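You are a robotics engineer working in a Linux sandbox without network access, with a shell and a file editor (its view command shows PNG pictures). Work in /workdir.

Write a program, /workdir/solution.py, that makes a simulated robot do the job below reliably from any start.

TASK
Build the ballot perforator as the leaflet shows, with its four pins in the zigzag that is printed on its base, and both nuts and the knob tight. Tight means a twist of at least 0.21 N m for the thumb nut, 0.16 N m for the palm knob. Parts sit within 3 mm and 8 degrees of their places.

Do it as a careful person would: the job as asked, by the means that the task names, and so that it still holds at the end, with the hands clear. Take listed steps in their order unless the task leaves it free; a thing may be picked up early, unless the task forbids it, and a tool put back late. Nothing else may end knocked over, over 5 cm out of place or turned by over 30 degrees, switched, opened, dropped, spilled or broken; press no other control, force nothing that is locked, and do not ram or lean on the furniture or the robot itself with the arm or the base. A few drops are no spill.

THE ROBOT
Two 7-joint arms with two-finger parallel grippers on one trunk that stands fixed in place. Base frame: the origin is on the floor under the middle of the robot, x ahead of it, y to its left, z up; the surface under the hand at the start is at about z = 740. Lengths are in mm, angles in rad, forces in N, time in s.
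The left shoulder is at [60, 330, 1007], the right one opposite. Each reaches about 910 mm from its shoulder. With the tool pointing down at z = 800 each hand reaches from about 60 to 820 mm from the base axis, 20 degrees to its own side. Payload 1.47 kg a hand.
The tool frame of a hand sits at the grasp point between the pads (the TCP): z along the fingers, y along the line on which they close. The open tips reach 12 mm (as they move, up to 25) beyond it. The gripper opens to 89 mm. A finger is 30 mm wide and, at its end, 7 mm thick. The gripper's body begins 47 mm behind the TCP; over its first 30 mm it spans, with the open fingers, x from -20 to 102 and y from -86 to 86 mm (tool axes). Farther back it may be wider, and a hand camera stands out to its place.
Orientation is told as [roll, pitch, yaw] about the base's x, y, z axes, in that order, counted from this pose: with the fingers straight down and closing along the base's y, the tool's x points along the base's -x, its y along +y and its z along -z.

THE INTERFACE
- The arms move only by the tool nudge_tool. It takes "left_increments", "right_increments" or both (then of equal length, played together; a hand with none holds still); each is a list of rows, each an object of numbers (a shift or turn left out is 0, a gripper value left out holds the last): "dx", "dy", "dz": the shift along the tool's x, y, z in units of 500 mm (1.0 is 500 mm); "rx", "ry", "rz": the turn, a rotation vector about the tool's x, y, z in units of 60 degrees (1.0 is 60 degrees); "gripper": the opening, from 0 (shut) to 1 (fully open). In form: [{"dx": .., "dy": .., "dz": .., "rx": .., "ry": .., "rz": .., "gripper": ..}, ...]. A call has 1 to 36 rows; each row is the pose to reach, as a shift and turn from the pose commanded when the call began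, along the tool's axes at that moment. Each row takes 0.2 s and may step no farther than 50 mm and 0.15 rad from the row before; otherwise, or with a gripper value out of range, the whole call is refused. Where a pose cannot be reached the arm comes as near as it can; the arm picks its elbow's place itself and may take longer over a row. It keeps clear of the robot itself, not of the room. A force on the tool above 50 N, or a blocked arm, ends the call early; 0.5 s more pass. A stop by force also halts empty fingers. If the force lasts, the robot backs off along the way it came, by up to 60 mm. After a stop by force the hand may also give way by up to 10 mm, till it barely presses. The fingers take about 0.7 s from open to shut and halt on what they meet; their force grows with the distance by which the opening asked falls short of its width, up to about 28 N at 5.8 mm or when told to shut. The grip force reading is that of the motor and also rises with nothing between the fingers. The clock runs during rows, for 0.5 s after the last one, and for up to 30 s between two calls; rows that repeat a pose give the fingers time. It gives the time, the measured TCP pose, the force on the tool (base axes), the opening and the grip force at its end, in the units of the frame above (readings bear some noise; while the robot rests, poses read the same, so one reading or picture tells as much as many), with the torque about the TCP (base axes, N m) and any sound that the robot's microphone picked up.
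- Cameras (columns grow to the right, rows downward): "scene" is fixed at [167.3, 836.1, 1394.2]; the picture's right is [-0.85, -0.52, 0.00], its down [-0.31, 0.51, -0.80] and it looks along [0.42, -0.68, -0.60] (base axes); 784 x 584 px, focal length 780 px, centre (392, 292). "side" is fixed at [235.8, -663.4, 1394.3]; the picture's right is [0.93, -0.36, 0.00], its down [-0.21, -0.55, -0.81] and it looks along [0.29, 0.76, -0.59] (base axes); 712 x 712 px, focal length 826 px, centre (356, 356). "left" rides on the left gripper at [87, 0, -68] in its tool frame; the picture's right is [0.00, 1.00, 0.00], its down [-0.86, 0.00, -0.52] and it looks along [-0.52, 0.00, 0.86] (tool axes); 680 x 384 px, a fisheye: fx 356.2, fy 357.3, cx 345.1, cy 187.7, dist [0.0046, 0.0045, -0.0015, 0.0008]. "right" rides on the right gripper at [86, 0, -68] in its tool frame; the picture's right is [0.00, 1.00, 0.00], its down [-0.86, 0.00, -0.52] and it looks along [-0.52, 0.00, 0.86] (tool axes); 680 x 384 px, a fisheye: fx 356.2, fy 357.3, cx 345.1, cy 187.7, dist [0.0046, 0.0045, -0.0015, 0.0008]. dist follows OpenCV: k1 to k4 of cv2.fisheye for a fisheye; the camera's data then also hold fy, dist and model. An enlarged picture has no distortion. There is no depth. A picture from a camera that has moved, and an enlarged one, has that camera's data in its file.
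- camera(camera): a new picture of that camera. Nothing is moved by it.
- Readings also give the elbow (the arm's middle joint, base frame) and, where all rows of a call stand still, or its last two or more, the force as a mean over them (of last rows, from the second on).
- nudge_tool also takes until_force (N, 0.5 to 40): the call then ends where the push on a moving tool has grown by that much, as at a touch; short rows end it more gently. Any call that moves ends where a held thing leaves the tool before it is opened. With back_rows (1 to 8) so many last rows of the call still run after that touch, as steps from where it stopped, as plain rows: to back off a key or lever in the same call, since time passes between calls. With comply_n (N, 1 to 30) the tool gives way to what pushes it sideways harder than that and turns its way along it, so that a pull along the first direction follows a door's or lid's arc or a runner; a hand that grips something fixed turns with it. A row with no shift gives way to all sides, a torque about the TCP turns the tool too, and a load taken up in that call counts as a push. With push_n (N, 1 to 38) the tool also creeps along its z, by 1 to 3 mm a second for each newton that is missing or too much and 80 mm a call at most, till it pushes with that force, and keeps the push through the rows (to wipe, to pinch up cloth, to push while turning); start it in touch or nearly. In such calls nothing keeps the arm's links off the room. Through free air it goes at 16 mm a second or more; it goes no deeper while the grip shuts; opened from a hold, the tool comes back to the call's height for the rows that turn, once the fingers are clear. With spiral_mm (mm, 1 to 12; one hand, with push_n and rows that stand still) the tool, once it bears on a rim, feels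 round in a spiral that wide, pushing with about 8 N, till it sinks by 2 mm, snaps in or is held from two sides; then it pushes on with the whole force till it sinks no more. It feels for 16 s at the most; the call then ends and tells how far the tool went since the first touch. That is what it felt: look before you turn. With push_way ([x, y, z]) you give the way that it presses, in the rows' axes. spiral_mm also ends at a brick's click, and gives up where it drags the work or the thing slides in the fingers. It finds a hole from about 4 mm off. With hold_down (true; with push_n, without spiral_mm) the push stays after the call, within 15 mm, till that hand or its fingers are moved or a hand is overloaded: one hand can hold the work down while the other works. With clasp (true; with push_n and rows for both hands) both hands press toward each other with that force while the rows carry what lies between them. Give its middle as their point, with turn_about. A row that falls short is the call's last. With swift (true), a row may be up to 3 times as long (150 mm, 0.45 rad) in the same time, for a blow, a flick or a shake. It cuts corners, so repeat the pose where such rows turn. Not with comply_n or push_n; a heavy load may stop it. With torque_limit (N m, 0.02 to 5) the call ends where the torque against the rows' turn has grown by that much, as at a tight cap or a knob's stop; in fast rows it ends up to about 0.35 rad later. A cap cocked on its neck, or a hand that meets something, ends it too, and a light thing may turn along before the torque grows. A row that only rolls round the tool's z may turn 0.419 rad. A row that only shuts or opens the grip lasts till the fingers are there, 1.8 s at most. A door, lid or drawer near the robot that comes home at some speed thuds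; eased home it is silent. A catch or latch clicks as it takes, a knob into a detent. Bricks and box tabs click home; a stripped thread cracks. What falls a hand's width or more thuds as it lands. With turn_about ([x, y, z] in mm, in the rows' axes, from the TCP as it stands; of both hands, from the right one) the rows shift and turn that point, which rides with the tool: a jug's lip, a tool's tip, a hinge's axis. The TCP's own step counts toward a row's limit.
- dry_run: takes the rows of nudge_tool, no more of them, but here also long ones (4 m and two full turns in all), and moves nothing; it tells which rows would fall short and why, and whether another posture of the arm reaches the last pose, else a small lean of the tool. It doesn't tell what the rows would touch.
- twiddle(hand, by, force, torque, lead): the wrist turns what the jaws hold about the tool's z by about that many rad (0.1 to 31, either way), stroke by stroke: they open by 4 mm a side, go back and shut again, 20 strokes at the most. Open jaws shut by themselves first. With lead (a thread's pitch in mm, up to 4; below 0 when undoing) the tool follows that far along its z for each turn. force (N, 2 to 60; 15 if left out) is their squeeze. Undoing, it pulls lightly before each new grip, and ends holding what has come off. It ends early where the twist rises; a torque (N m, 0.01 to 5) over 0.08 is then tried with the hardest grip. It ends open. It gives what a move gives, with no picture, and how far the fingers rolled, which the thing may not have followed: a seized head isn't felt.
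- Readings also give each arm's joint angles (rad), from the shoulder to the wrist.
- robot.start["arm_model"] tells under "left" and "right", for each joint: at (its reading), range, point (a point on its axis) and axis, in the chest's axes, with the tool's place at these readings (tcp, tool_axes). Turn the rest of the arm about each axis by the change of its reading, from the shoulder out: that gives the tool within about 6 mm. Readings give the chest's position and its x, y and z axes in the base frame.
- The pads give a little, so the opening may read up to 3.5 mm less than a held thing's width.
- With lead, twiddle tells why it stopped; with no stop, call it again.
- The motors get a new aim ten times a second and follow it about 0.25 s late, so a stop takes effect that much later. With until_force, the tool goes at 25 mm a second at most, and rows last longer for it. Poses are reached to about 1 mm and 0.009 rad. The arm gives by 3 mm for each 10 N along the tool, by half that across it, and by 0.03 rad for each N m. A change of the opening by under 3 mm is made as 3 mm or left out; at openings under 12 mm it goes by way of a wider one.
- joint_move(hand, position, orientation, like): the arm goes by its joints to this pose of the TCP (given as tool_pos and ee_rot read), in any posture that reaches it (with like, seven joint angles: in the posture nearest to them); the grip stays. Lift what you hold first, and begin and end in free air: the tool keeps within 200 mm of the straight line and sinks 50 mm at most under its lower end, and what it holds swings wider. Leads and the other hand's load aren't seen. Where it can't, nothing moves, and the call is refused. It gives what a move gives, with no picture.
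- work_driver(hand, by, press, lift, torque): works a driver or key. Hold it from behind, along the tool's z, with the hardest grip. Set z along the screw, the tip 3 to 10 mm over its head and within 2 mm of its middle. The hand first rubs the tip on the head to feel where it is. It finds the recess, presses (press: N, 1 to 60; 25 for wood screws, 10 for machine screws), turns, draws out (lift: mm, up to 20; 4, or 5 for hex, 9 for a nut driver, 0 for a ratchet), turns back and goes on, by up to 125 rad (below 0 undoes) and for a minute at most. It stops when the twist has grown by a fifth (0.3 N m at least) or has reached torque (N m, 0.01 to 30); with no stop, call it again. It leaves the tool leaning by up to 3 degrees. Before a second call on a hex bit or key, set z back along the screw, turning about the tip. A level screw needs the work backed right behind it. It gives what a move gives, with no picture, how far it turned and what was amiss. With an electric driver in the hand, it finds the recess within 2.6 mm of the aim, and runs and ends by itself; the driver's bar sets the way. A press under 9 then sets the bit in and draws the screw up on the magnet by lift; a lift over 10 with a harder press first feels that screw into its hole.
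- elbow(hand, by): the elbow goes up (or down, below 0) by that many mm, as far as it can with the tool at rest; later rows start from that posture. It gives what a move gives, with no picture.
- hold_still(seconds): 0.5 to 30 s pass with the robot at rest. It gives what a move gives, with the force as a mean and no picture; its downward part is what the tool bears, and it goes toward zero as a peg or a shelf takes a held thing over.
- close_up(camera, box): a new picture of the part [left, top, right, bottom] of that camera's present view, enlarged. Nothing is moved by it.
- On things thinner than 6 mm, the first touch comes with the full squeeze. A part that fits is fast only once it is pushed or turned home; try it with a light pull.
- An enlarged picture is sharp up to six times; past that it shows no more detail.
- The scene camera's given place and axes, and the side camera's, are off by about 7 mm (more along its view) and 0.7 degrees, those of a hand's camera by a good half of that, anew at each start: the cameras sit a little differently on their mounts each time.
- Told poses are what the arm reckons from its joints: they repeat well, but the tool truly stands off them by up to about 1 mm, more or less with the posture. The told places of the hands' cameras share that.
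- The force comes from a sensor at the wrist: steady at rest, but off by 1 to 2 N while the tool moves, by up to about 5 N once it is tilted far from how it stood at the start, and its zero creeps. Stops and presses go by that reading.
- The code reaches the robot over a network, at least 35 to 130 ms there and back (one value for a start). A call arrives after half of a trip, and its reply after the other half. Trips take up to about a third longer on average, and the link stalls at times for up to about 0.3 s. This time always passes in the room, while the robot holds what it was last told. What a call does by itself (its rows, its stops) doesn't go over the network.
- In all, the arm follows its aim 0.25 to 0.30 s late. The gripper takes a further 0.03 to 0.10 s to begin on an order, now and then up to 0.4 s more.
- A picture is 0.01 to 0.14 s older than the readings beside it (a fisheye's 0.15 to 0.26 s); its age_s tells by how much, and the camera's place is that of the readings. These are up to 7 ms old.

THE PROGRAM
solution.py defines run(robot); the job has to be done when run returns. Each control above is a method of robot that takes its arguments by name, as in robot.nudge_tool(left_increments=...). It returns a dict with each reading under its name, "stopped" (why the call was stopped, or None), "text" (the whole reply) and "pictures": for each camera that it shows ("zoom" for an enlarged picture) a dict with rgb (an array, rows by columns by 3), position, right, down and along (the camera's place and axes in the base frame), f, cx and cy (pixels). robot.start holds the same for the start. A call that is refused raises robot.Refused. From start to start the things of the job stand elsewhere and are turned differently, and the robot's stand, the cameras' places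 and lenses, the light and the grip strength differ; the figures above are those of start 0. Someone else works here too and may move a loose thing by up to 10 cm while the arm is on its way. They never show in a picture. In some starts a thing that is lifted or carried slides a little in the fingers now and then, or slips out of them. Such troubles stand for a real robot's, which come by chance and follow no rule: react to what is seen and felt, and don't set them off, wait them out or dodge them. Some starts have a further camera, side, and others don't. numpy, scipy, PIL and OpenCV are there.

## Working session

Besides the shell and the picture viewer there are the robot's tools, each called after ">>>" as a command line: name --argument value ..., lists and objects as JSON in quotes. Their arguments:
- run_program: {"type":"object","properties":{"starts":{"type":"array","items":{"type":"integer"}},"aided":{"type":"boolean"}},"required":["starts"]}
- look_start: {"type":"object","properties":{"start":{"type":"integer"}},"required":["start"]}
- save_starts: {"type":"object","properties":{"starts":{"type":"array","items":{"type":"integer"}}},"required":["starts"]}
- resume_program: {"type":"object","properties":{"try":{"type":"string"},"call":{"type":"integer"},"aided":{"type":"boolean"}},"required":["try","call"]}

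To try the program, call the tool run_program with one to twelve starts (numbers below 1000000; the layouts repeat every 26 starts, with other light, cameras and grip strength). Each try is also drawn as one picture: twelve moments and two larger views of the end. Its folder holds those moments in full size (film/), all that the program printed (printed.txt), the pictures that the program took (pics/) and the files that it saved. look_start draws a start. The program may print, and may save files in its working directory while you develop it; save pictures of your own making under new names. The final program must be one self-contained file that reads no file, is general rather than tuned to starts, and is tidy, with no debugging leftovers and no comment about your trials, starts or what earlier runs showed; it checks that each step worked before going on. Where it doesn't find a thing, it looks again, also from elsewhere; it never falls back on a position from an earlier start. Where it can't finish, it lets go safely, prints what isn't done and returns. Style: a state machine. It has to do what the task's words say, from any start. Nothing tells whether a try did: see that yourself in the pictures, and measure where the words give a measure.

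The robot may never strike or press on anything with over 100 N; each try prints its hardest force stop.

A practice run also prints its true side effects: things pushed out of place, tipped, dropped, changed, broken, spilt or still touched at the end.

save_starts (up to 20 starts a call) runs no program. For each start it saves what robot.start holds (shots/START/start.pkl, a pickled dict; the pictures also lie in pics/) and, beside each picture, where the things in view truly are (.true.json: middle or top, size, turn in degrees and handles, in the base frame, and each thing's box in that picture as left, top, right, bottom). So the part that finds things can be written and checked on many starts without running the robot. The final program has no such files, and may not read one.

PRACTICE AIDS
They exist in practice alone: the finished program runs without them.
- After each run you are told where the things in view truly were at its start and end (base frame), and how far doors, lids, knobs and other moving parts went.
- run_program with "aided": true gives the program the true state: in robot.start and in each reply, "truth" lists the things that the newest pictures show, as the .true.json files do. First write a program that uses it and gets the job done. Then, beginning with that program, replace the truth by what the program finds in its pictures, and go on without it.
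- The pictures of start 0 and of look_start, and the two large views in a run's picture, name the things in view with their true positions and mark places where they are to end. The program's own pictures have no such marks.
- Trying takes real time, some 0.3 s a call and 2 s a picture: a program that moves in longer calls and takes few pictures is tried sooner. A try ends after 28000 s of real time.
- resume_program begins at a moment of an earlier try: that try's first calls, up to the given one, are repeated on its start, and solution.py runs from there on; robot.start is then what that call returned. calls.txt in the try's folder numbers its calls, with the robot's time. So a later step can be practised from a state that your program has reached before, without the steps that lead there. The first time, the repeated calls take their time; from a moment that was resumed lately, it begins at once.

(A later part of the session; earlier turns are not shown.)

View /workdir/runs/031_start10012/film.png

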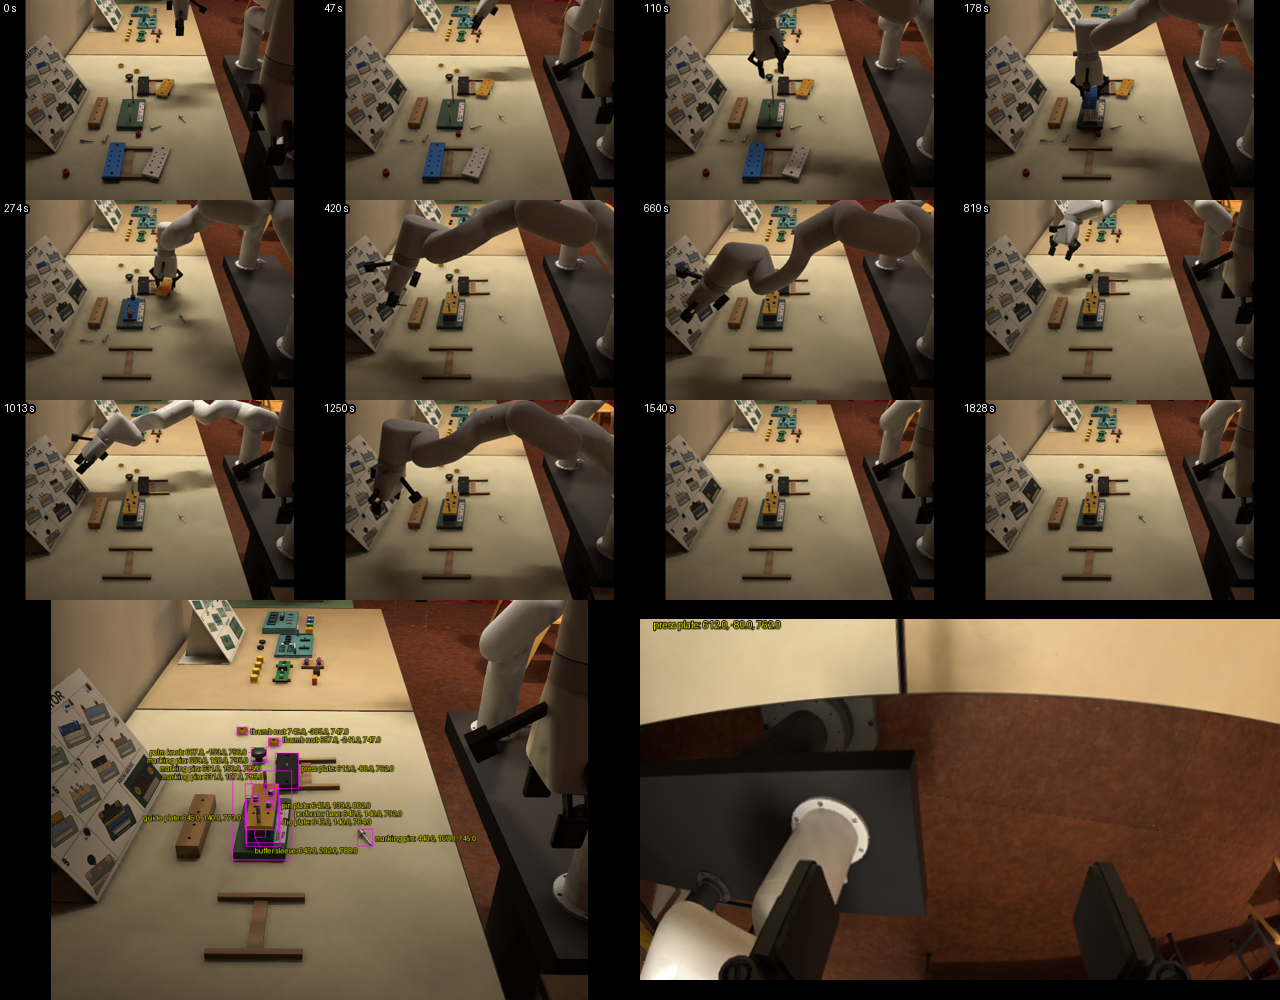

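```bash
cd /workdir && cp solution.py final_031.py && cp -r src src_031; ls runs/031_start10012 runs/031_start10012/pics | head -30; ls runs/031_start10012/pics | wc -l; cat src/45_finding.py
```

```text
runs/031_start10012:
calls.txt
film
film.png
pics
printed.txt
solution.py

runs/031_start10012/pics:
000_left.json
000_left.png
000_right.json
000_right.png
000_scene.json
000_scene.png
000_side.json
000_side.png
004_zoom.json
004_zoom.png
006_zoom.json
006_zoom.png
009_zoom.json
009_zoom.png
011_zoom.json
011_zoom.png
014_zoom.json
014_zoom.png
018_zoom.json
018_zoom.png
021_zoom.json
504
# ---------------------------------------------------------------------------------------------- finding things

# Redness and blueness against the table's, and how much they scatter.
HUES = {"table": (0, -0.01, 0.05), "grey": (-0.04, 0.15, 0.065), "green": (-0.26, 0, 0.065), "wood": (0.19, -0.15, 0.05),
        "yellow": (0.17, -0.8, 0.12), "blue": (-0.68, 0.66, 0.12), "red": (0.95, 0.05, 0.12)}


def smooth_colours(view):
    return log_colours(cv2.resize(cv2.GaussianBlur(view.rgb.astype(np.float32), (0, 0), 1.0), None, fx=0.5, fy=0.5), 4.0)


def table_hue(views):
    """The commonest colour of pictures that show mostly the table."""
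    hues = np.concatenate([smooth_colours(view)[::3, ::3, 1:].reshape(-1, 2) for view in views])
    hue = np.median(hues, 0)
    for radius in (0.1, 0.06, 0.04, 0.04):
        hue = np.median(hues[norm(hues - hue) < radius], 0)
    return hue


@functools.lru_cache(maxsize=18)
def colour_masks(view):
    """For each colour of the kit the pixels that show it, at half the picture's size."""
    colours = smooth_colours(view)
    light, hue = colours[..., 0], colours[..., 1:] - view.camera.table_hue
    nearest = np.argmin([norm(hue - (a, b)) / scatter for a, b, scatter in HUES.values()], 0)
    masks = {name: (nearest == k).astype(np.float32) for k, name in enumerate(HUES)}
    table = masks["table"] * (light > np.median(light) - 1.0)
    layers = np.dstack([light * table, hue[..., 1] * table, table])
    sums = cv2.blur(layers, (61, 61)) + 0.05 * cv2.blur(layers, (201, 201))
    ambient, tint = np.moveaxis(sums[..., :2] / (sums[..., 2:] + 2e-6), -1, 0)  # of the table round about
    dark = np.clip((ambient - light - 0.45) / 0.4, 0, 1)
    plain = masks["table"] + masks["grey"]
    glare = light > np.log(228)
    masks.update(paper=1 - masks["table"] - masks["wood"], steel=plain * np.clip((hue[..., 1] - tint - 0.02) / 0.04, 0, 1),
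                 black=np.maximum(masks["grey"] * dark, plain * (light < ambient - 1.3)), grey=masks["grey"] * (1 - dark),
                 lit=np.clip(np.exp(2 * (ambient - np.median(ambient))) * ~glare, 0.15, 1))
    return {name: mask.astype(np.float16) for name, mask in masks.items()}


def unhidden(view, things):
    """The pixels, at half size, that show neither the fingers nor any of these things."""
    mask = np.ones(colour_masks(view)["lit"].shape, np.float32)
    for thing in [view.fingers, *things]:
        for solid in thing.kind.solids:
            points = carry(thing.pose, solid.skin(25.0))
            points = points[carry(inv(view.pose), points)[:, 2] > 15]
            if len(points) > 2:
                outline = cv2.convexHull(np.rint(view.project(points) / 2).astype(np.int32))
                cv2.fillConvexPoly(mask, outline, 0)
                cv2.polylines(mask, [outline], True, 0, 8 if thing.kind.size > 100 else 5)
    return mask


CELL = 2.0
AREA = np.array([[236.0, -420.0], [1020.0, 710.0]])  # the table's top


def evidence(views, colour, height, known):
    """Two maps of the table at a height: the shares of the pictures that show a colour there, and that show another."""
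    shape = tuple(int(n) for n in np.ptp(AREA, axis=0)[::-1] / CELL)
    plane = np.array([[0, CELL, AREA[0, 0]], [CELL, 0, AREA[0, 1]], [0, 0, height], [0, 0, 1]])
    total = np.zeros((*shape[::-1], 2), np.float32)
    for view in views:
        masks = colour_masks(view)
        weight = unhidden(view, known) * masks["lit"]
        lens = np.array([[view.f / 2, 0, view.centre[0] / 2], [0, view.f / 2, view.centre[1] / 2], [0, 0, 1]])
        warp = lens @ inv(view.pose)[:3] @ plane
        ahead = warp[2, 0] * np.arange(shape[0]) + warp[2, 1] * np.arange(shape[1])[:, None] + warp[2, 2]
        seen = cv2.warpPerspective(np.dstack([masks[colour] * weight, (1 - masks[colour]) * weight]), warp, shape,
                                   flags=cv2.INTER_LINEAR | cv2.WARP_INVERSE_MAP)
        total += seen * ((ahead > 20) & (ahead < 600))[..., None]
    return np.moveaxis(total, -1, 0) / (total.sum(-1) + 0.05)


def top_heights(thing, places, grow=0.0):
    """How high a thing reaches over places (x, y); minus infinity beside it."""
    above = np.concatenate([places, np.full_like(places[..., :1], 2000.0)], -1)
    return 2000.0 - thing.kind.entry(thing.pose, above, np.broadcast_to(-Z, above.shape), grow)


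@functools.cache
def stencils(kind):
    """For each heading of a thing that lies as usual: its pose over the origin, its height and its footprint."""
    steps = np.arange(-int(kind.size / 2 / CELL) - 5, int(kind.size / 2 / CELL) + 6) * CELL
    places = grid(steps, steps).reshape(len(steps), -1, 2)
    out = []
    for angle in [0] if kind.round and not kind.tilt else np.arange(0, 360, 5 if kind.size > 100 else 10):
        where = kind.lying(spin(Z, rad(angle)) @ spin(Y, kind.tilt))
        heights = top_heights(Thing(kind, where), places)
        inside = (heights > 0) & (heights < (BASE_TOP + 4 if kind.name == BASE.name else 45))
        ring = ndimage.binary_dilation(inside, iterations=4) & ~ndimage.binary_dilation(heights > 0)
        out.append((where, 4 * round(np.median(heights[inside]) / 4),
                    (inside / inside.sum() - ring / ring.sum()).astype(np.float32) / 2))
    return out


def misleading(views, known):
    """A map of where other things often have a part's colour: along the leaflet and beyond the table's edges."""
    table = np.subtract(*evidence(views, "table", TABLE, known))
    doubt = np.uint8(np.minimum(table.mean(0), table.mean(1, keepdims=True)) < -0.2)
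    for leaflet in (thing for thing in known if thing.kind is LEAFLET):
        cells = (carry(leaflet.pose, LEAFLET.hull * (1.03, 1.5, 1))[:, :2] - AREA[0]) / CELL
        cv2.fillConvexPoly(doubt, cv2.convexHull(cells[:, ::-1].astype(np.int32)), 1)
    return cv2.dilate(doubt, np.ones((17, 17), np.uint8))


def likely_places(kind, views, known, count, level=TABLE):
    """The poses on a level at which a kind's footprint best covers its colour, with a score up to 1."""
    maps = {height: evidence(views, kind.colour, level + height, known) for height in {s[1] for s in stencils(kind)}}
    best, which, apart = -1, 0, int(0.3 * kind.size / CELL)
    for k, (where, height, stencil) in enumerate(stencils(kind)):
        scores = cv2.filter2D(np.subtract(*maps[height]), -1, stencil, borderType=cv2.BORDER_CONSTANT)
        if kind is PIN:  # a long edge looks like a pin, but goes on beyond its ends
            beyond = np.rint(where[:2, 2] * kind.size / CELL).astype(int)
            scores -= 0.6 * np.max([np.roll(scores, way * beyond, (0, 1)) for way in (-1, 1)], 0).clip(0.2) - 0.12
        best, which = np.maximum(best, scores), np.where(scores > best, k, which)
    coloured = cv2.boxFilter(maps[height][0], -1, stencil.shape, normalize=False) / np.sum(stencil > 0)
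    best = best * np.minimum(coloured / 0.3, 1) * (1 - 0.55 * misleading(views, known))
    for _ in range(count):
        i, j = np.unravel_index(best.argmax(), best.shape)
        if best[i, j] < 0.18:
            return
        yield pose([*(AREA[0] + CELL * np.array([i, j])), level]) @ stencils(kind)[which[i, j]][0], best[i, j]
        best[max(i - apart, 0):i + apart + 1, max(j - apart, 0):j + apart + 1] = 0


def best_views(thing, views, others, count):
    """The pictures that show most of a thing's edges."""
    shown = [view.holds(view.project(visible_edges(thing, place(view.pose), [*others, view.fingers], thing.kind.size / 20)[0]))
             .sum() for view in views]
    return [views[k] for k in np.argsort(shown)[::-1][:count] if shown[k] > 0.4 * max(shown)]


def measure(thing, views, others, slack):
    """Fits a thing that lies somewhere, given how many mm it may be off."""
    kind, yaw = thing.kind, 100 * slack / thing.kind.size
    if kind in PLATES:
        where, quality = fit(thing, views, others, 3 * slack, slack * np.array([1, 1, 1.2, 2.2, 1, 0.8]), thing.pose[:3, :3])
        sunk = TABLE - carry(where, kind.hull)[:, 2].min()
        return raised(where, max(sunk - 1, 0)), quality
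    if kind.round and abs(thing.pose[2, 2]) > 0.99:
        yaw = 0
    return fit(thing, views, others, 3 * slack, (slack, slack, 0.3, 0, 0, yaw))


def best_fit(results):
    return max(results, key=lambda result: result[1])


def presence(thing, views, others, slack=1.5):
    """How well the best of some pictures shows a thing where it is thought to be."""
    return max((measure(thing, [view], others, slack)[1] for view in best_views(thing, views, others, 3)), default=0)


def guesses(kind, where):
    """The poses that look alike from above."""
    if kind.name == BASE.name:
        return [where, where @ spin(Z, np.pi)]
    if kind in PLATES:
        return [where] + [raised(where, 11) @ spin(X, rad(roll)) for roll in (-16, 0, 16)]
    return [where]


SURE = 0.45  # the support that shows a thing to be there
FAINT = 0.3  # the support that will do where it is expected


def find(kind, views, known, count, discord=1.5):
    """Up to so many things of a kind, besides the things known, in pictures that may disagree by `discord` mm."""
    found = []
    for where, score in likely_places(kind, views, known, 2 * count + 2) if count else ():
        if sum(merit > 0.7 * score for merit, _ in found) >= count:
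            break
        chosen = best_views(Thing(kind, where), views, known, 3)
        if chosen:
            slack = 2.5 if kind.round else 5
            where, _ = best_fit(measure(Thing(kind, guess), chosen, known, slack) for guess in guesses(kind, where))
            quality = presence(Thing(kind, where), chosen, known, discord)
            if quality > SURE:
                found.append((score * quality, Thing(kind, where)))
    return [thing for _, thing in sorted(found, key=lambda pair: -pair[0])[:count]]


def attitudes(kind, where):
    """The ways in which a part may have come to lie, given a pose that matches its footprint."""
    if kind in PLATES:
        angles = grid([0], (0, -10, 10, -22, 22, -38, 38), (0, -15, 15, -32, 32, -55, 55, 90))
    elif kind is PIN:
        angles = grid((0, -12, 12, 180, 168, 192), (55, 70, 84, 100, 120), [0])
    else:
        angles = np.vstack([grid(np.arange(0, 360, 30 / max(np.sin(rad(tilt)), 0.01)), [tilt], [0])
                            for tilt in range(0, 181, 30)])
    turns = spin(Z, heading(where[:3, 1]) - np.pi / 2) @ pose(rotation=Rotation.from_euler("ZYX", rad(angles)).as_matrix())
    return [pose(place(where) - place(kind.lying(where))) @ kind.lying(each) for each in turns]


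def lookalikes(kind, things):
    return [thing for thing in things if thing.kind.colour in (kind.colour, LEAFLET.colour)]


def orient(thing, views, others):
    """The pose of a part that may lie in any way, from close pictures of several sides, and its support."""
    kind = thing.kind
    spread = np.array([1, 1, 1.2, 2.2, 1.2, 1] if kind in PLATES else [1, 1, 1, 2.5, 2.5, 0])

    def refit(where, slack):
        return fit(Thing(kind, where), views, others, 2.5 * slack, slack * spread, where[:3, :3])

    def judged(where):
        return where, np.mean([fit(Thing(kind, where), [view], others, 3, (1, 1, 1, 0.3, 0.3, 0.3))[1] for view in views])

    spots = [(where, score - 0.004 * lift) for lift in (0, 6, 12, 20, 30)
             for where, score in likely_places(kind, views, lookalikes(kind, others) if lift > 15 else others, 2, TABLE + lift)
             if norm(Thing(kind, where).middle - thing.middle) < 45]
    start, _ = best_fit([(thing.pose, 0), *spots])
    results = sorted((refit(where, 4 + kind.size / 80) for where in attitudes(kind, start)), key=lambda result: -result[1])
    where, quality = best_fit(judged(refit(where, 2)[0]) for where, _ in results[:6])
    if kind is SLEEVE and where[:3, 2] @ (Z - X / 2) < 0:  # its ends are alike, so the nearer one counts as its top
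        where = where @ spin(X, np.pi, kind.middle)
    return where, quality


def read_zigzag(base, views):
    """The holes whose dots are red on the base's label, or None if that is not clear in each column."""
    dots, redness = carry(base.pose, np.c_[LABEL_DOTS, np.full(8, BASE_TOP)]), []
    for view in views:
        pixels = view.project(dots)
        if view.holds(pixels).all():
            redness.append(sample(view.colours, pixels[None])[0, :, 1])
    lead = np.diff(np.median(redness, 0).reshape(4, 2))[:, 0] if redness else np.zeros(4)
    return PIN_HOLES[2 * np.arange(4) + (lead > 0)] if np.all(np.abs(lead) > 0.25) else None
```

```bash
cd /workdir && cat runs/031_start10012/pics/004_zoom.json; echo; head -50 runs/031_start10012/calls.txt | cut -c1-150; cat dev/t_find2.py; cat dev/t_all.py
```

```text
{"position": [429.8, 540.6, 1090.0], "right": [0.0021, -1.0, 0.0035], "down": [-1.0, -0.0021, 0.0015], "along": [-0.0015, -0.0035, -1.0], "f": 504.0, "cx": 351.1, "cy": 330.3, "age_s": 0.196}
1 3.0 s joint_move
2 7.7 s joint_move
3 8.3 s close_up
4 10.6 s nudge_tool
5 11.2 s close_up
6 12.9 s nudge_tool
7 13.5 s close_up
8 15.3 s nudge_tool
9 15.8 s close_up
10 18.2 s nudge_tool
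11 18.8 s close_up
12 21.8 s joint_move
13 24.0 s joint_move
14 24.6 s close_up
15 26.5 s joint_move
16 28.2 s joint_move
17 28.8 s close_up
18 30.5 s nudge_tool
19 31.1 s close_up
20 33.5 s nudge_tool
21 34.0 s close_up
22 37.1 s joint_move
23 39.3 s joint_move
24 41.6 s joint_move
25 42.2 s close_up
26 44.6 s joint_move
27 46.8 s joint_move
28 47.3 s close_up
29 49.1 s joint_move
30 49.6 s close_up
31 52.4 s nudge_tool
32 53.0 s close_up
33 55.3 s nudge_tool
34 55.9 s close_up
35 57.5 s nudge_tool
36 58.0 s close_up
37 65.7 s joint_move
38 66.3 s close_up
39 68.7 s joint_move
40 69.3 s close_up
41 71.7 s joint_move
42 72.3 s close_up
43 74.7 s joint_move
44 75.2 s close_up
45 77.5 s joint_move
46 79.9 s joint_move
47 82.2 s joint_move
48 82.7 s close_up
49 85.4 s joint_move
50 85.9 s close_up
from t_pin2 import *
for name in runs()[int(sys.argv[1])::int(sys.argv[2])]:
    r,V,T=data(name); T['base']=T['perforator base']; M={h:c.mount for h,c in r.cams.items()}; t0=time.process_time()
    for c in r.cams.values(): c.mount=c.told
    known=find(LEAFLET,V,[],1,4); known+=find(BASE,V,known,1,4); out=[]
    if len(known)<2 or norm(known[1].middle-T['base'][0])>12: out.append('BASE?')
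    for h,c in r.cams.items(): c.mount=M[h]
    known[1]=next(t for t in r.things(r.d['first']) if t.kind is BASE)
    for K in list(KIT)[2:]:
        Fo=find(K,V,known,KIT[K]); known+=Fo
        if len(Fo)<KIT[K]: out.append('missing '+K.name)
        if K.name in T: out+=['false %s %s'%(K.name,f.middle.round()) for f in Fo if norm(np.array(T[K.name])-f.middle).min()>6]
    print(name,'%.0fs'%(time.process_time()-t0),*out,flush=True)
from t_pin2 import *
A=[]
for name in runs():
    r,V,T=data(name); first=r.things(r.d['first']); out=[]
    for K in (PIN,KNOB,NUT,SLEEVE,DIE,GUIDE,CARRIER,PRESS):
        known=[t for t in first if t.kind is not K]; P=np.array(T[K.name]); tr=[0]*len(P); fa=[]
        for w,s in likely_places(K,V,known,10):
            d=norm(P-Thing(K,w).middle)
            if d.min()<0.6*K.size: tr[d.argmin()]=max(tr[d.argmin()],s)
            else: fa.append((s,*Thing(K,w).middle[:2]))
        out.append('%.2f/%.2f'%(min(tr),fa[0][0] if fa else 0)+('@%d,%d'%fa[0][1:] if fa and fa[0][0]>min(tr)-0.2 else ''))
    A.append([[float(x) for x in o.split('@')[0].split('/')] for o in out]); bad=[(k,o) for k,o in enumerate(out) if A[-1][k][0]-A[-1][k][1]<0.12]
    if bad: print(name,bad)
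A=np.array(A); print(A[:,:,0].min(0),A[:,:,1].max(0),np.median(A[:,:,1],0))
```

```bash
cd /workdir && cat src/40_vision.py
```

```text
# ---------------------------------------------------------------------------------------------- pictures

@dataclass
class Camera:
    """A hand's camera: where it is said to sit, where it was measured to sit, and how it sees the table's colour."""
    told: np.ndarray
    mount: np.ndarray
    table_hue: np.ndarray = None


def log_colours(rgb, floor):
    """Lightness, redness and blueness on a log scale, so that shade changes the first one only."""
    red, green, blue = np.moveaxis(np.log(rgb.astype(np.float32) + floor), -1, 0)
    return np.dstack([(red + green + blue) / 3, red - green, blue - green])


def sample(image, pixels):
    pixels = pixels.astype(np.float32)
    return cv2.remap(image, pixels[..., 0], pixels[..., 1], cv2.INTER_LINEAR, borderMode=cv2.BORDER_REPLICATE)


class View:
    """One enlarged picture of a hand's camera."""

    def __init__(self, picture, camera, tool, opening):
        self.rgb, self.f = picture["rgb"], picture["f"]
        self.centre = np.array([picture["cx"], picture["cy"]]) - 0.5
        self.camera, self.tool = camera, tool
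        self.fingers = Thing(Kind("fingers", "black", gripper(round(opening)).solids[:11]), tool)

    @property
    @functools.lru_cache(maxsize=5)
    def colours(self):
        return log_colours(self.rgb, 14.0)

    @property
    def pose(self):
        return self.tool @ self.camera.mount

    def project(self, points):
        local = carry(inv(self.pose), points)
        return self.centre + self.f * local[..., :2] / np.maximum(local[..., 2:], 1.0)

    def rays(self, pixels):
        return np.concatenate([(pixels - self.centre) / self.f, np.ones_like(pixels[..., :1])], -1) @ self.pose[:3, :3].T

    def holds(self, pixels, border=4):
        return np.all((pixels > border) & (pixels < np.array(self.rgb.shape[1::-1]) - 1 - border), -1)


def visible_edges(thing, eye, others, step):
    """Samples of the edges of a thing that can be seen from a point: places, directions and weights."""
    kind, local = thing.kind, carry(inv(thing.pose), eye)
    rows = np.concatenate([item.edges(local, step) for item in kind.solids + kind.marks])
    points = carry(thing.pose, rows[:, :3])
    way, far = unit(points - eye), norm(points - eye)
    free = kind.entry(thing.pose, eye, way, -0.15) > far
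    for other in others:
        offset = other.middle - eye
        if other is not thing and np.any(norm(np.cross(way, offset)) < other.kind.size / 2 + 2):
            free &= other.kind.entry(other.pose, eye, way, 0.7) > far - 2.5
    return points[free], rows[free, 3:6] @ thing.pose[:3, :3].T, rows[free, 6]


def motion(points, normals, frame):
    """How far samples move across their edges for a small shift and turn in a frame's axes."""
    normals = normals @ frame[:3, :3]
    return np.c_[normals, np.cross(carry(inv(frame), points), normals)]


class Probe:
    """The edges that a picture shows within some mm to either side of a thing's expected edges."""

    def __init__(self, thing, view, others, reach):
        eye = place(view.pose)
        points, ways, weights = visible_edges(thing, eye, [*others, view.fingers], thing.kind.size / 60)
        pixels = view.project(points)
        inside = view.holds(pixels)
        points, ways, pixels, self.weights = points[inside], ways[inside], pixels[inside], weights[inside]
        self.view, self.points, self.normals = view, points, unit(np.cross(ways, points - eye))
        self.pixel = carry(inv(view.pose), thing.middle)[2].clip(30) / view.f
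        self.step = max(0.7 * self.pixel, reach / 40)
        count = int(reach / self.step) + 7
        self.offsets = np.arange(-count, count + 1) * self.step
        self.strength = self.found = np.zeros((0, len(self.offsets)))
        if len(points):
            self.scan(pixels, unit(view.project(points + 0.1 * ways) - pixels))

    def scan(self, pixels, along):
        across = along[:, ::-1] * (1, -1)
        across = across * np.sum((self.view.project(self.points + self.normals) - pixels) * across, 1)[:, None]
        coarse = self.step / self.pixel
        image = cv2.GaussianBlur(self.view.colours, (0, 0), 0.5 * coarse) if coarse > 1.2 else self.view.colours
        spots = pixels[:, None] + self.offsets[:, None] * across[:, None]
        profile = np.mean([sample(image, spots + k * along[:, None]) for k in (-3, -1.5, 0, 1.5, 3)], 0)
        sharp, soft = (ndimage.gaussian_filter1d(profile, width, 1, order=1) for width in (1.2, 4.0))
        slope = norm((sharp - soft) * (1, 1.5, 1.5)) * (np.sum(sharp * (sharp - soft), -1) > 0)
        before, after = np.roll(slope, 1, 1), np.roll(slope, -1, 1)
        peak = (slope > before) & (slope >= after) & self.view.holds(spots, 2)
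        peak[:, :3] = peak[:, -3:] = False
        above_noise = np.maximum(slope - 0.003, 0)
        self.strength = peak * above_noise / (above_noise + 0.012)
        self.found = self.offsets + peak * self.step * (after - before) / (4 * slope - 2 * before - 2 * after + 1e-9)

    def nearest(self, expected, tolerance):
        """For each sample the most likely edge near its expected offset, and how much it counts."""
        tolerance = max(tolerance, 0.8 * self.pixel)
        merit = self.strength * np.exp(-0.5 * ((self.found - np.reshape(expected, (-1, 1))) / tolerance) ** 2)
        rows, best = np.arange(len(merit)), merit.argmax(1)
        return self.found[rows, best], merit[rows, best] * self.weights

    def merits(self, shifts, tolerance):
        """The support for each of many sets of offsets."""
        span = np.arange(-int(2.5 * tolerance / self.step) - 1, int(2.5 * tolerance / self.step) + 2)
        bell = -0.5 * (span * self.step / max(tolerance, self.step)) ** 2
        table = np.exp(ndimage.grey_dilation(np.log(self.strength + 1e-3), structure=bell[None]))
        table[:, [0, -1]] = 0
        columns = np.clip(np.rint((shifts - self.offsets[0]) / self.step), 0, table.shape[1] - 1).astype(int)
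        return table[np.arange(len(table)), columns] @ self.weights


EDGE_NOISE = 0.5  # mm; more than one sample's scatter, since neighbours err together
SIZE_NOISE = 0.015  # by what share gloss and blur make a small round part look larger or smaller


def settle(probes, motions, start, spread, pull, tolerances):
    """Robust least squares: the change that brings the samples onto edges, drawn lightly toward `pull`."""
    change = start
    for tolerance in tolerances:
        normal, right = np.diag(spread ** -2.0), pull / spread ** 2
        for probe, rates in zip(probes, motions):
            found, weight = probe.nearest(rates @ change, tolerance)
            normal = normal + rates.T * weight @ rates / EDGE_NOISE ** 2
            right = right + rates.T * weight @ found / EDGE_NOISE ** 2
        change = np.linalg.solve(normal, right)
    return change


def search(probes, motions, spread, reach):
    """A narrowing random search for the change with the most support."""
    random = np.random.default_rng(0)
    changes = random.normal(size=(700, len(spread))) * spread * random.uniform(0, 1.2, (700, 1))
    for tolerance in reach * np.geomspace(0.16, 0.04, 6):
        merit = sum(probe.merits(changes @ rates.T, tolerance) for probe, rates in zip(probes, motions))
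        merit = merit * (1 - 0.004 * np.sum((changes / spread) ** 2, 1))
        best = changes[np.argsort(-merit)[:30]]
        a, b, c = best[random.integers(30, size=(3, 400))]
        changes = np.vstack([best, a + (b - c) * random.uniform(0, 0.8, (400, len(spread)))])
    return best[0]


def support(probes):
    """The share of the expected edges that the pictures show, from 0 to 1."""
    return (sum(probe.nearest(0.0, 0.35)[1].sum() for probe in probes)
            / (sum(probe.weights.sum() for probe in probes) + 5))


def fit(thing, views, others, reach, spread, axes=np.eye(3)):
    """The pose near a thing's own that best explains the pictures, and its support.

    spread says how far it may be off (three shifts, three turns in degrees, along the given axes).
    """
    spread = np.r_[spread[:3], rad(spread[3:]), SIZE_NOISE * thing.kind.round] + 1e-5
    guess, total = Thing(thing.kind, thing.pose), np.zeros(7)
    others = [other for other in others if other is not thing]
    for share in (1.0, 0.4, 0.15, 0.0):
        near = max(share * reach, 1.0)
        probes = [Probe(guess, view, others, near) for view in views]
        frame = pose(guess.middle, axes)
        motions = [np.c_[motion(probe.points, probe.normals, frame), np.sum(probe.normals * (probe.points - guess.middle), 1)]
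                   for probe in probes]
        change = search(probes, motions, share * spread, near) if near > 1 else np.zeros(7)
        change = settle(probes, motions, change, spread, -total, [max(0.3, 0.06 * near)] * 2 + [0.2] * 2)[:6]
        guess.pose, total[:6] = frame @ twist(change) @ inv(frame) @ guess.pose, total[:6] + change
    return guess.pose, support([Probe(guess, view, others, 1.0) for view in views])


ARM_ERROR = np.r_[[0.25] * 3, [0.001] * 3]  # how far a told pose of a hand may be from the true one


def calibrate(camera, thing, views, others):
    """Finds where a camera truly sits, and where a thing on the table stands that it saw from several sides.

    Returns how far each useful view still misses the thing.
    """
    spread = np.r_[3.5, 3.5, 8.0, [0.008] * 3, 10, 10, 0.5, 1e-5, 1e-5, 0.1]
    marks = []
    for view in views:
        seen, quality = fit(thing, [view], others, 20, (7, 7, 5, 0.6, 0.6, 2))
        probe = Probe(Thing(thing.kind, seen), view, [other for other in others if other is not thing], 1.0)
        found, weight = probe.nearest(0.0, 0.3)
        if quality > 0.4:
            edge = probe.points + found[:, None] * probe.normals
            marks.append((view, carry(inv(seen), probe.points), carry(inv(view.pose), edge),
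                          probe.normals @ view.pose[:3, :3], weight / EDGE_NOISE ** 2))
    misses = np.zeros(len(marks))
    for tolerance in (50, 50, 2, 1, 0.5, 0.5):
        moved = inv(camera.told) @ camera.mount
        total = np.r_[place(moved), rotvec(moved), 0, 0, thing.pose[2, 3] - TABLE, 0, 0, 0]
        normal, right = np.diag(spread ** -2.0), -total / spread ** 2
        for k, (view, model, edge, normals, weight) in enumerate(marks):
            points, normals = carry(thing.pose, model), normals @ view.pose[:3, :3].T
            miss = np.sum((carry(view.pose, edge) - points) * normals, 1)
            rows = np.c_[-motion(points, normals, view.pose), motion(points, normals, thing.pose), miss]
            sums = rows.T * weight @ rows
            slack = np.diag((ARM_ERROR * (1 + (misses[k] / tolerance) ** 2)) ** -2.0)
            sums -= sums[:, :6] @ np.linalg.solve(sums[:6, :6] + slack, sums[:6])
            normal, right = normal + sums[:12, :12], right + sums[:12, 12]
            misses[k] = np.sqrt(np.average(miss ** 2, weights=weight))
        change = np.linalg.solve(normal, right)
        camera.mount, thing.pose = camera.mount @ twist(change[:6]), thing.pose @ twist(change[6:])
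    return misses
```

```bash
cd /workdir && sed -n 1,140p src/55_hand.py
```

```text
# ---------------------------------------------------------------------------------------------- the hands

class Setback(Exception):
    """A step did not work as planned."""


class Refusal(Setback):
    """The robot would not make a move."""


class Link:
    """Calls the robot and keeps its newest readings."""

    def __init__(self, robot):
        self.robot, self.readings = robot, robot.start

    def call(self, name, **arguments):
        try:
            reply = getattr(self.robot, name)(**arguments)
        except self.robot.Refused as refusal:
            raise Refusal(f"{name} was refused: {refusal}") from None
        if "left_tool_pos" in reply:
            self.readings = reply
        return reply


def camera_pose(picture):
    axes = Rotation.from_matrix(np.c_[picture["right"], picture["down"], picture["along"]])
    return pose(picture["position"], axes.as_matrix())


def between(start, end, count):
    """Poses on the straight way from one pose to another, without the first."""
    step = inv(start) @ end
    return np.array([start @ twist(np.r_[place(step), rotvec(step)] * (k + 1) / count) for k in range(count)])


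def near(first, second, distance, angle):
    step = inv(first) @ second
    return norm(place(step)) < distance and norm(rotvec(step)) < angle


def backed(tool, distance):
    return tool @ pose(-distance * Z)


class Hand:
    """One arm with its gripper and its camera."""

    OPEN = 89.0
    SKY = TABLE + 145  # above this, a hand is clear of everything but the leaflet

    def __init__(self, link, side):
        self.link, self.side, start = link, side, link.robot.start
        self.arm = Kinematics(start["arm_model"][side], pose(start["chest position"], np.array(start["chest axes"]).T))
        self.lens = start["pictures"][side]
        told = inv(self.pose) @ camera_pose(self.lens)
        self.camera = Camera(told, told)
        outward = np.sign(self.arm.shoulder[1])
        self.parked = pose((270, 530 * outward, 1060), turn(Z, np.pi) @ DOWN)
        self.aim = self.pose  # the pose last commanded, which the measured one scatters about
        self.load, self.span = None, 0.0  # the thing in the fingers, with its pose in the tool frame, and its width there

    def reading(self, name):
        return np.array(self.link.readings[f"{self.side}_{name}"], float)

    @property
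    def pose(self):
        return pose(self.reading("tool_pos"), Rotation.from_euler("xyz", self.reading("ee_rot")).as_matrix() @ DOWN)

    @property
    def joints(self):
        return self.reading("joint angles")

    @property
    def opening(self):
        return float(self.reading("grip_width"))

    @property
    def force(self):
        return self.reading("wrist_force")

    @property
    def held(self):
        return Thing(self.load.kind, self.pose @ self.load.pose)

    @property
    def holding(self):
        return abs(self.opening - self.span) < 4 and self.opening > 2 and self.reading("grasp_force") > 8

    def check_load(self):
        if self.load and not self.holding:
            self.link.call("hold_still", seconds=1.0)  # a part that only slides eases the grip for a moment
            if not self.holding:
                raise Setback(f"the {self.load.kind.name} has slipped")

    def seize(self, part):
        """Shuts the fingers on a part, and opens them again if they do not find its width; tells whether they did."""
        opening, self.span = self.opening, part.kind.width
        self.grip(0)
        if self.holding:
            self.load = Thing(part.kind, inv(self.pose) @ part.pose)
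        else:
            self.grip(opening)
        return bool(self.load)

    def play(self, rows, **options):
        return self.link.call("nudge_tool", **{f"{self.side}_increments": rows}, **options)["stopped"]

    def follow(self, steps, **options):
        """Plays shifts and turns from the present pose, one in each row."""
        rows = steps / np.repeat([500, rad(60)], 3)
        return self.play([dict(zip(("dx", "dy", "dz", "rx", "ry", "rz"), row)) for row in rows.tolist()], **options)

    def glide(self, whole, count, rest, **options):
        """Plays a shift and turn in so many even rows, and some more at rest."""
        return self.follow(np.minimum(np.arange(1, count + rest + 1) / count, 1)[:, None] * whole, **options)

    def rub(self, radius, force):
        """Presses down, and meanwhile moves to and fro over the spot in all directions."""
        angles = np.linspace(0, 2 * np.pi, 37)[1:]
        shifts, axes = radius * np.sin(2 * angles)[:, None] * (turn(Z, angles) @ X), self.aim[:3, :3]
        self.follow(np.c_[shifts @ axes, 0 * shifts], push_n=force, push_way=(-Z @ axes).tolist())
        self.aim = self.pose

    def grip(self, opening):
        if opening == 0 or abs(opening - self.opening) > 2:
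            self.play([{"gripper": float(min(opening / self.OPEN, 1.0))}])

    def slide(self, target, pace=35.0, rest=0, **options):
        """Moves straight toward a pose, by so many mm a row, and rests for some rows; tells whether it was stopped."""
        start, step = self.aim, inv(self.aim) @ target
        whole = np.r_[place(step), rotvec(step)]
        count = int(min(max(norm(whole[:3]) / pace, norm(whole[3:]) / 0.13), 35 - rest)) + 1
        stopped = self.glide(whole, count, rest, **options)
        self.aim = target
        if stopped:
            got = place(inv(start) @ self.pose) @ whole[:3] / (whole[:3] @ whole[:3] + 1e-9)
            self.aim = start @ twist(np.clip(got, 0, 1) * whole) if "line" in stopped else self.pose
        self.check_load()
```

```bash
cd /workdir && cat dev/t_pin2.py; cat dev/snap.py | head -60; cat dev/dbg.py
```

```text
from snap import *
import os
def runs(): return [os.path.basename(d) for p in ('021','022','026','027','028','029','03?') for d in sorted(glob.glob(f'/workdir/runs/{p}_*')) if os.path.exists(d+'/dbg.pkl')]
def data(name):
    r=Run(name); N=[n for n,v in r.d['views'].items() if v['by']=='sweep'][:15]; V=[r.view(n) for n in N]
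    T={}
    for n,t in r.d['truth']:
        if n<=N[-1] and not any(norm(np.subtract(u,t['centre']))<5 for u in T.setdefault(t['name'],[])): T[t['name']].append(t['centre'])
    return r,V,T
if __name__=='__main__':
  for name in runs():
    r,V,T=data(name); first=r.things(r.d['first']); known=[t for t in first if t.kind is not PIN]
    P=np.array(T['marking pin']); tr=[0]*len(P); fa=[]
    for w,s in likely_places(PIN,V,known,14):
        d=norm(P-Thing(PIN,w).middle)
        if d.min()<30: tr[d.argmin()]=max(tr[d.argmin()],s)
        else: fa.append((s,*Thing(PIN,w).middle[:2]))
    D=[]
    for t in first:
        if t.kind is PIN and norm(P-t.middle).min()<8:
            for v in V:
                a=v.project(carry(t.pose,grid([0],[0],[-30,-20,-10,0]))); b=v.project(carry(t.pose,grid([0],[-14,14],[-30,-20,-10,0])))
                if v.holds(b,10).all() and sample(unhidden(v,known),b[None]/2).min()>0:
                    c=smooth_colours(v); D.append(np.median(sample(c,a[None]/2)[0],0)-np.median(sample(c,b[None]/2)[0],0))
    L=next(t for t in first if t.kind is LEAFLET)
    print(name,np.sort(tr),'false',len(fa),np.array(fa[:1]).round(2),np.median(D,0),V[0].camera.table_hue,place(L.pose).round())
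"""job(run, call): a Job restored offline from a snapshot (readings faked from the aims)"""
from dv import *; import io,zlib,types
np.set_printoptions(precision=2,suppress=True)
class U(pickle.Unpickler):
    def persistent_load(s,p): return s.link if p=='link' else None if p=='none' else getattr(lib,p[3:]) if p.startswith('cls') else ALL[p]
def job(run,call):
    r=Run(run); S=r.d['snaps']; n=max(k for k in S if k<=call); u=U(io.BytesIO(zlib.decompress(S[n][2]))); u.link=types.SimpleNamespace(readings={})
    j=Job.__new__(Job); j.__dict__.update(u.load())
    for h in j.hands:
        R=u.link.readings; R[h.side+'_tool_pos']=place(h.aim); R[h.side+'_ee_rot']=Rotation.from_matrix(h.aim[:3,:3]@DOWN).as_euler('xyz'); R[h.side+'_joint angles']=h.arm.postures(h.aim[None])[0][0]; R[h.side+'_grip_width']=h.load.kind.width if h.load else 30
    return j,r
def explain(j,part,hands):
    take,cost=j.plan(part,hands)
    if not take: return print("none")
    load=Thing(part.kind,inv(take.tool)@part.pose); G=j.goals(part); W=[way_to_leave(take.hand,j.ground(part),load,g) for g in G]
    print(take.hand.side,'take %.1f total %.1f'%(take.cost,cost),'axis',load.pose[:3,2],place(load.pose),[w and round(float(w.cost),1) for w in W])


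# ======================= development wrapper (not part of the final program)
import builtins, pickle, traceback, sys, io, base64, zlib
np.set_printoptions(precision=2, suppress=True, linewidth=200)
_out = open('log.txt', 'w'); _n = [0]; _fits = []; _views = {}; _first = []; _snaps = {}; _truth = []; _ev = []; _SNAP = []; _now = []
def print(*a):
    builtins.print('#%d' % _n[0], *a, *(_now if str(a[0]).startswith('seen') else []), file=_out, flush=True)
    if str(a[0]).startswith(('Setback', 'Not done')): _ev.append('%d %s' % (_n[0], a[0].replace('Setback: ', '').replace('the ', '')[:34]))
_call = Link.call
def _logged(self, name, **k):
    h = k.get('hand') or k.get('camera') or ('left' if 'left_increments' in k else 'right')
    rows = k.get(h + '_increments'); o = {a: b for a, b in k.items() if a not in ('hand', 'camera', 'position', 'orientation', 'like', 'box', 'turn_about') and 'incr' not in a}
    assert _n[0] < 2600, 'too many calls'
    try: r = _call(self, name, **k)
    except Setback as e: print('   REFUSED', name, e, np.array(k.get('like', [])), 'from', self.readings.get(h + '_joint angles')); raise
    _n[0] += 1
    if name != 'close_up':
        extra = [l for l in r['text'].split('\n') if l and not l.startswith(('left', 'right', 'chest', 'time', 'hardest', 'stops so', 'truth'))]
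        print('   ', h[0], name[:5], len(rows) if rows else '', o or '', 'p', *r[h + '_tool_pos'], 'F', *r[h + '_wrist_force'], *(['T', *r[h + '_torque'], 'j7', r[h + '_joint angles'][6]] if 'turn_about' in k else []), 'w', r[h + '_grip_width'], r[h + '_grasp_force'], *[l.replace('the force on the tool changed by as much as was asked; the commanded pose now lies on the row\'s line, as far along as the tool got', 'FORCE')[:250] for l in extra])
        if any('leant' in l or 'blocked' in l for l in extra): print('TOUCH joints', r[h + '_joint angles']); _ev.append('%d TOUCH' % _n[0])
    else:
        T = r.get('truth') or []; _now.clear()
        for t in (T.get('things', []) if isinstance(T, dict) else T):
            if isinstance(t, dict) and 'centre' in t:
                if t['centre'][2] < 762 + 40 * ('base' in t['name']) and not any(u['name'] == t['name'] and norm(np.subtract(u['centre'], t['centre'])) < 4 for _, u in _truth) and _first: print('MOVED', t['name'], t['centre'], t.get('yaw'))
                if t['centre'][2] > 820 and t['name'] in ('thumb nut', 'palm knob', 'press plate') and sys._getframe(3).f_code.co_name == 'regrip': _now.append('%s %d/%d' % (t['name'][-4:], t['centre'][2], t.get('tilt', 0)))
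                _truth.append((_n[0], {a: t.get(a) for a in ('name', 'centre', 'yaw')}))
    return r
Link.call = _logged
_look = Hand.look
def _look2(self, *a, **k):
    v = _look(self, *a, **k); v.n = _n[0]; v.close = bool(a)
    cv2.imwrite('my%04d.jpg' % v.n, v.rgb[:, :, ::-1], [cv2.IMWRITE_JPEG_QUALITY, 97, cv2.IMWRITE_JPEG_SAMPLING_FACTOR, cv2.IMWRITE_JPEG_SAMPLING_FACTOR_444])
    _views[v.n] = dict(f=v.f, cx=v.centre[0] + .5, cy=v.centre[1] + .5, tool=v.tool, hand=self.side, w=self.load.kind.width if self.load else self.opening, close=v.close, by=sys._getframe(1).f_code.co_name)
    return v
Hand.look = _look2
_fit = fit; _best = {}
def fit(thing, views, others, reach, spread, axes=np.eye(3)):
    where, q = _fit(thing, views, others, reach, spread, axes); n = views[-1].n
    if views[0].close and sys._getframe(1).f_code.co_name not in ('calibrate', 'refit'):
        F = pose(thing.middle, axes); D = inv(F) @ where @ inv(thing.pose) @ F
        if q > _best.get(n, -1) + 0.03 and _views[n]['by'] != 'walk_round': print('  fit', thing.kind.name, 'q %.2f' % q, place(D), np.degrees(rotvec(D))); _best[n] = q
        _fits.append(dict(n=n, kind=thing.kind.name, start=thing.pose, pose=where, q=q, others=[(o.kind.name, o.pose) for o in others if o is not thing], args=(reach, spread, axes)))
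    return where, q
class _P(pickle.Pickler):
    def persistent_id(self, o): return o.name if isinstance(o, Kind) else 'link' if isinstance(o, Link) else 'none' if isinstance(o, View) or (isinstance(o, np.ndarray) and o.size > 50000) else 'cls' + o.__name__ if isinstance(o, type) and o in (Hand, Kinematics, Camera, Thing, Seat, Reach) else None
class _U(pickle.Unpickler):
    def persistent_load(self, p): return self.link if p == 'link' else None if p == 'none' else globals()[p[3:]] if p.startswith('cls') else next(k for k in KIT if k.name == p)
def _wrap(name):
    f = getattr(Job, name)
    def g(self):
        print(name)
        try: b = io.BytesIO(); _P(b).dump({k: v for k, v in self.__dict__.items() if k != 'survey'}); _snaps.setdefault(_n[0], (name, self.link.readings['time'], zlib.compress(b.getvalue())))
        except Exception as e: print('SNAP', e)
        if name == 'choose':
            if not _first: _first.extend((t.kind.name, t.pose) for t in self.things)
            if len(self.around()) != 18: print('MISSING', [k.name for k in KIT if self.missing(k)])
        r = f(self)
        if name == 'choose' and self.take and self.open_seats: print('PART', self.part.kind.name, self.part.middle.round(), self.take.hand.side, 'cost %.1f' % self.take.cost, 'pitch/roll', np.degrees(np.arcsin(self.take.tool[2, :2])).round())
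        return r
    setattr(Job, name, g)
_names = [n for n in Job.__dict__ if callable(getattr(Job, n))]
for _name in _names[_names.index('survey'):]:
    if getattr(Job, _name).__code__.co_argcount == 1: _wrap(_name)
def run(robot):
    t0 = time.time(); state = None
    if _SNAP:
        r = robot.start if 'left_tool_pos' in robot.start else robot.hold_still(seconds=0.5)
        _n[0], (name, _, blob) = min((pickle.loads(base64.b64decode(s)) for s in _SNAP), key=lambda s: abs(s[1][1] - r['time'])); _n[0] += r is not robot.start
        u = _U(io.BytesIO(zlib.decompress(blob))); u.link = Link(robot); u.link.readings = r
        job = Job.__new__(Job); job.__dict__.update(slack=[], idle=0.0, turned=0.0); job.__dict__.update(u.load())
        for h in job.hands: h.arm.clockwise = np.sign(h.arm.axes[6] @ h.arm.tool[:3, 2])
        pass; state = getattr(job, name)
    else: job = Job(robot)
    try:
        if state: job.survey = state
        job.run()
    except Exception: print(traceback.format_exc()); builtins.print(traceback.format_exc()[-200:])
    pickle.dump(dict(views=_views, fits=_fits, cams={h.side: (h.camera.told, h.camera.mount, h.camera.table_hue) for h in job.hands}, first=_first, snaps=_snaps, truth=_truth,
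                     things=[(t.kind.name, t.pose) for t in job.around()]), open('dbg.pkl', 'wb'))
    builtins.print('filled', len(job.filled), 'real %.0f cpu %.0f' % (time.time() - t0, time.process_time()), 'events', len(_ev))
```

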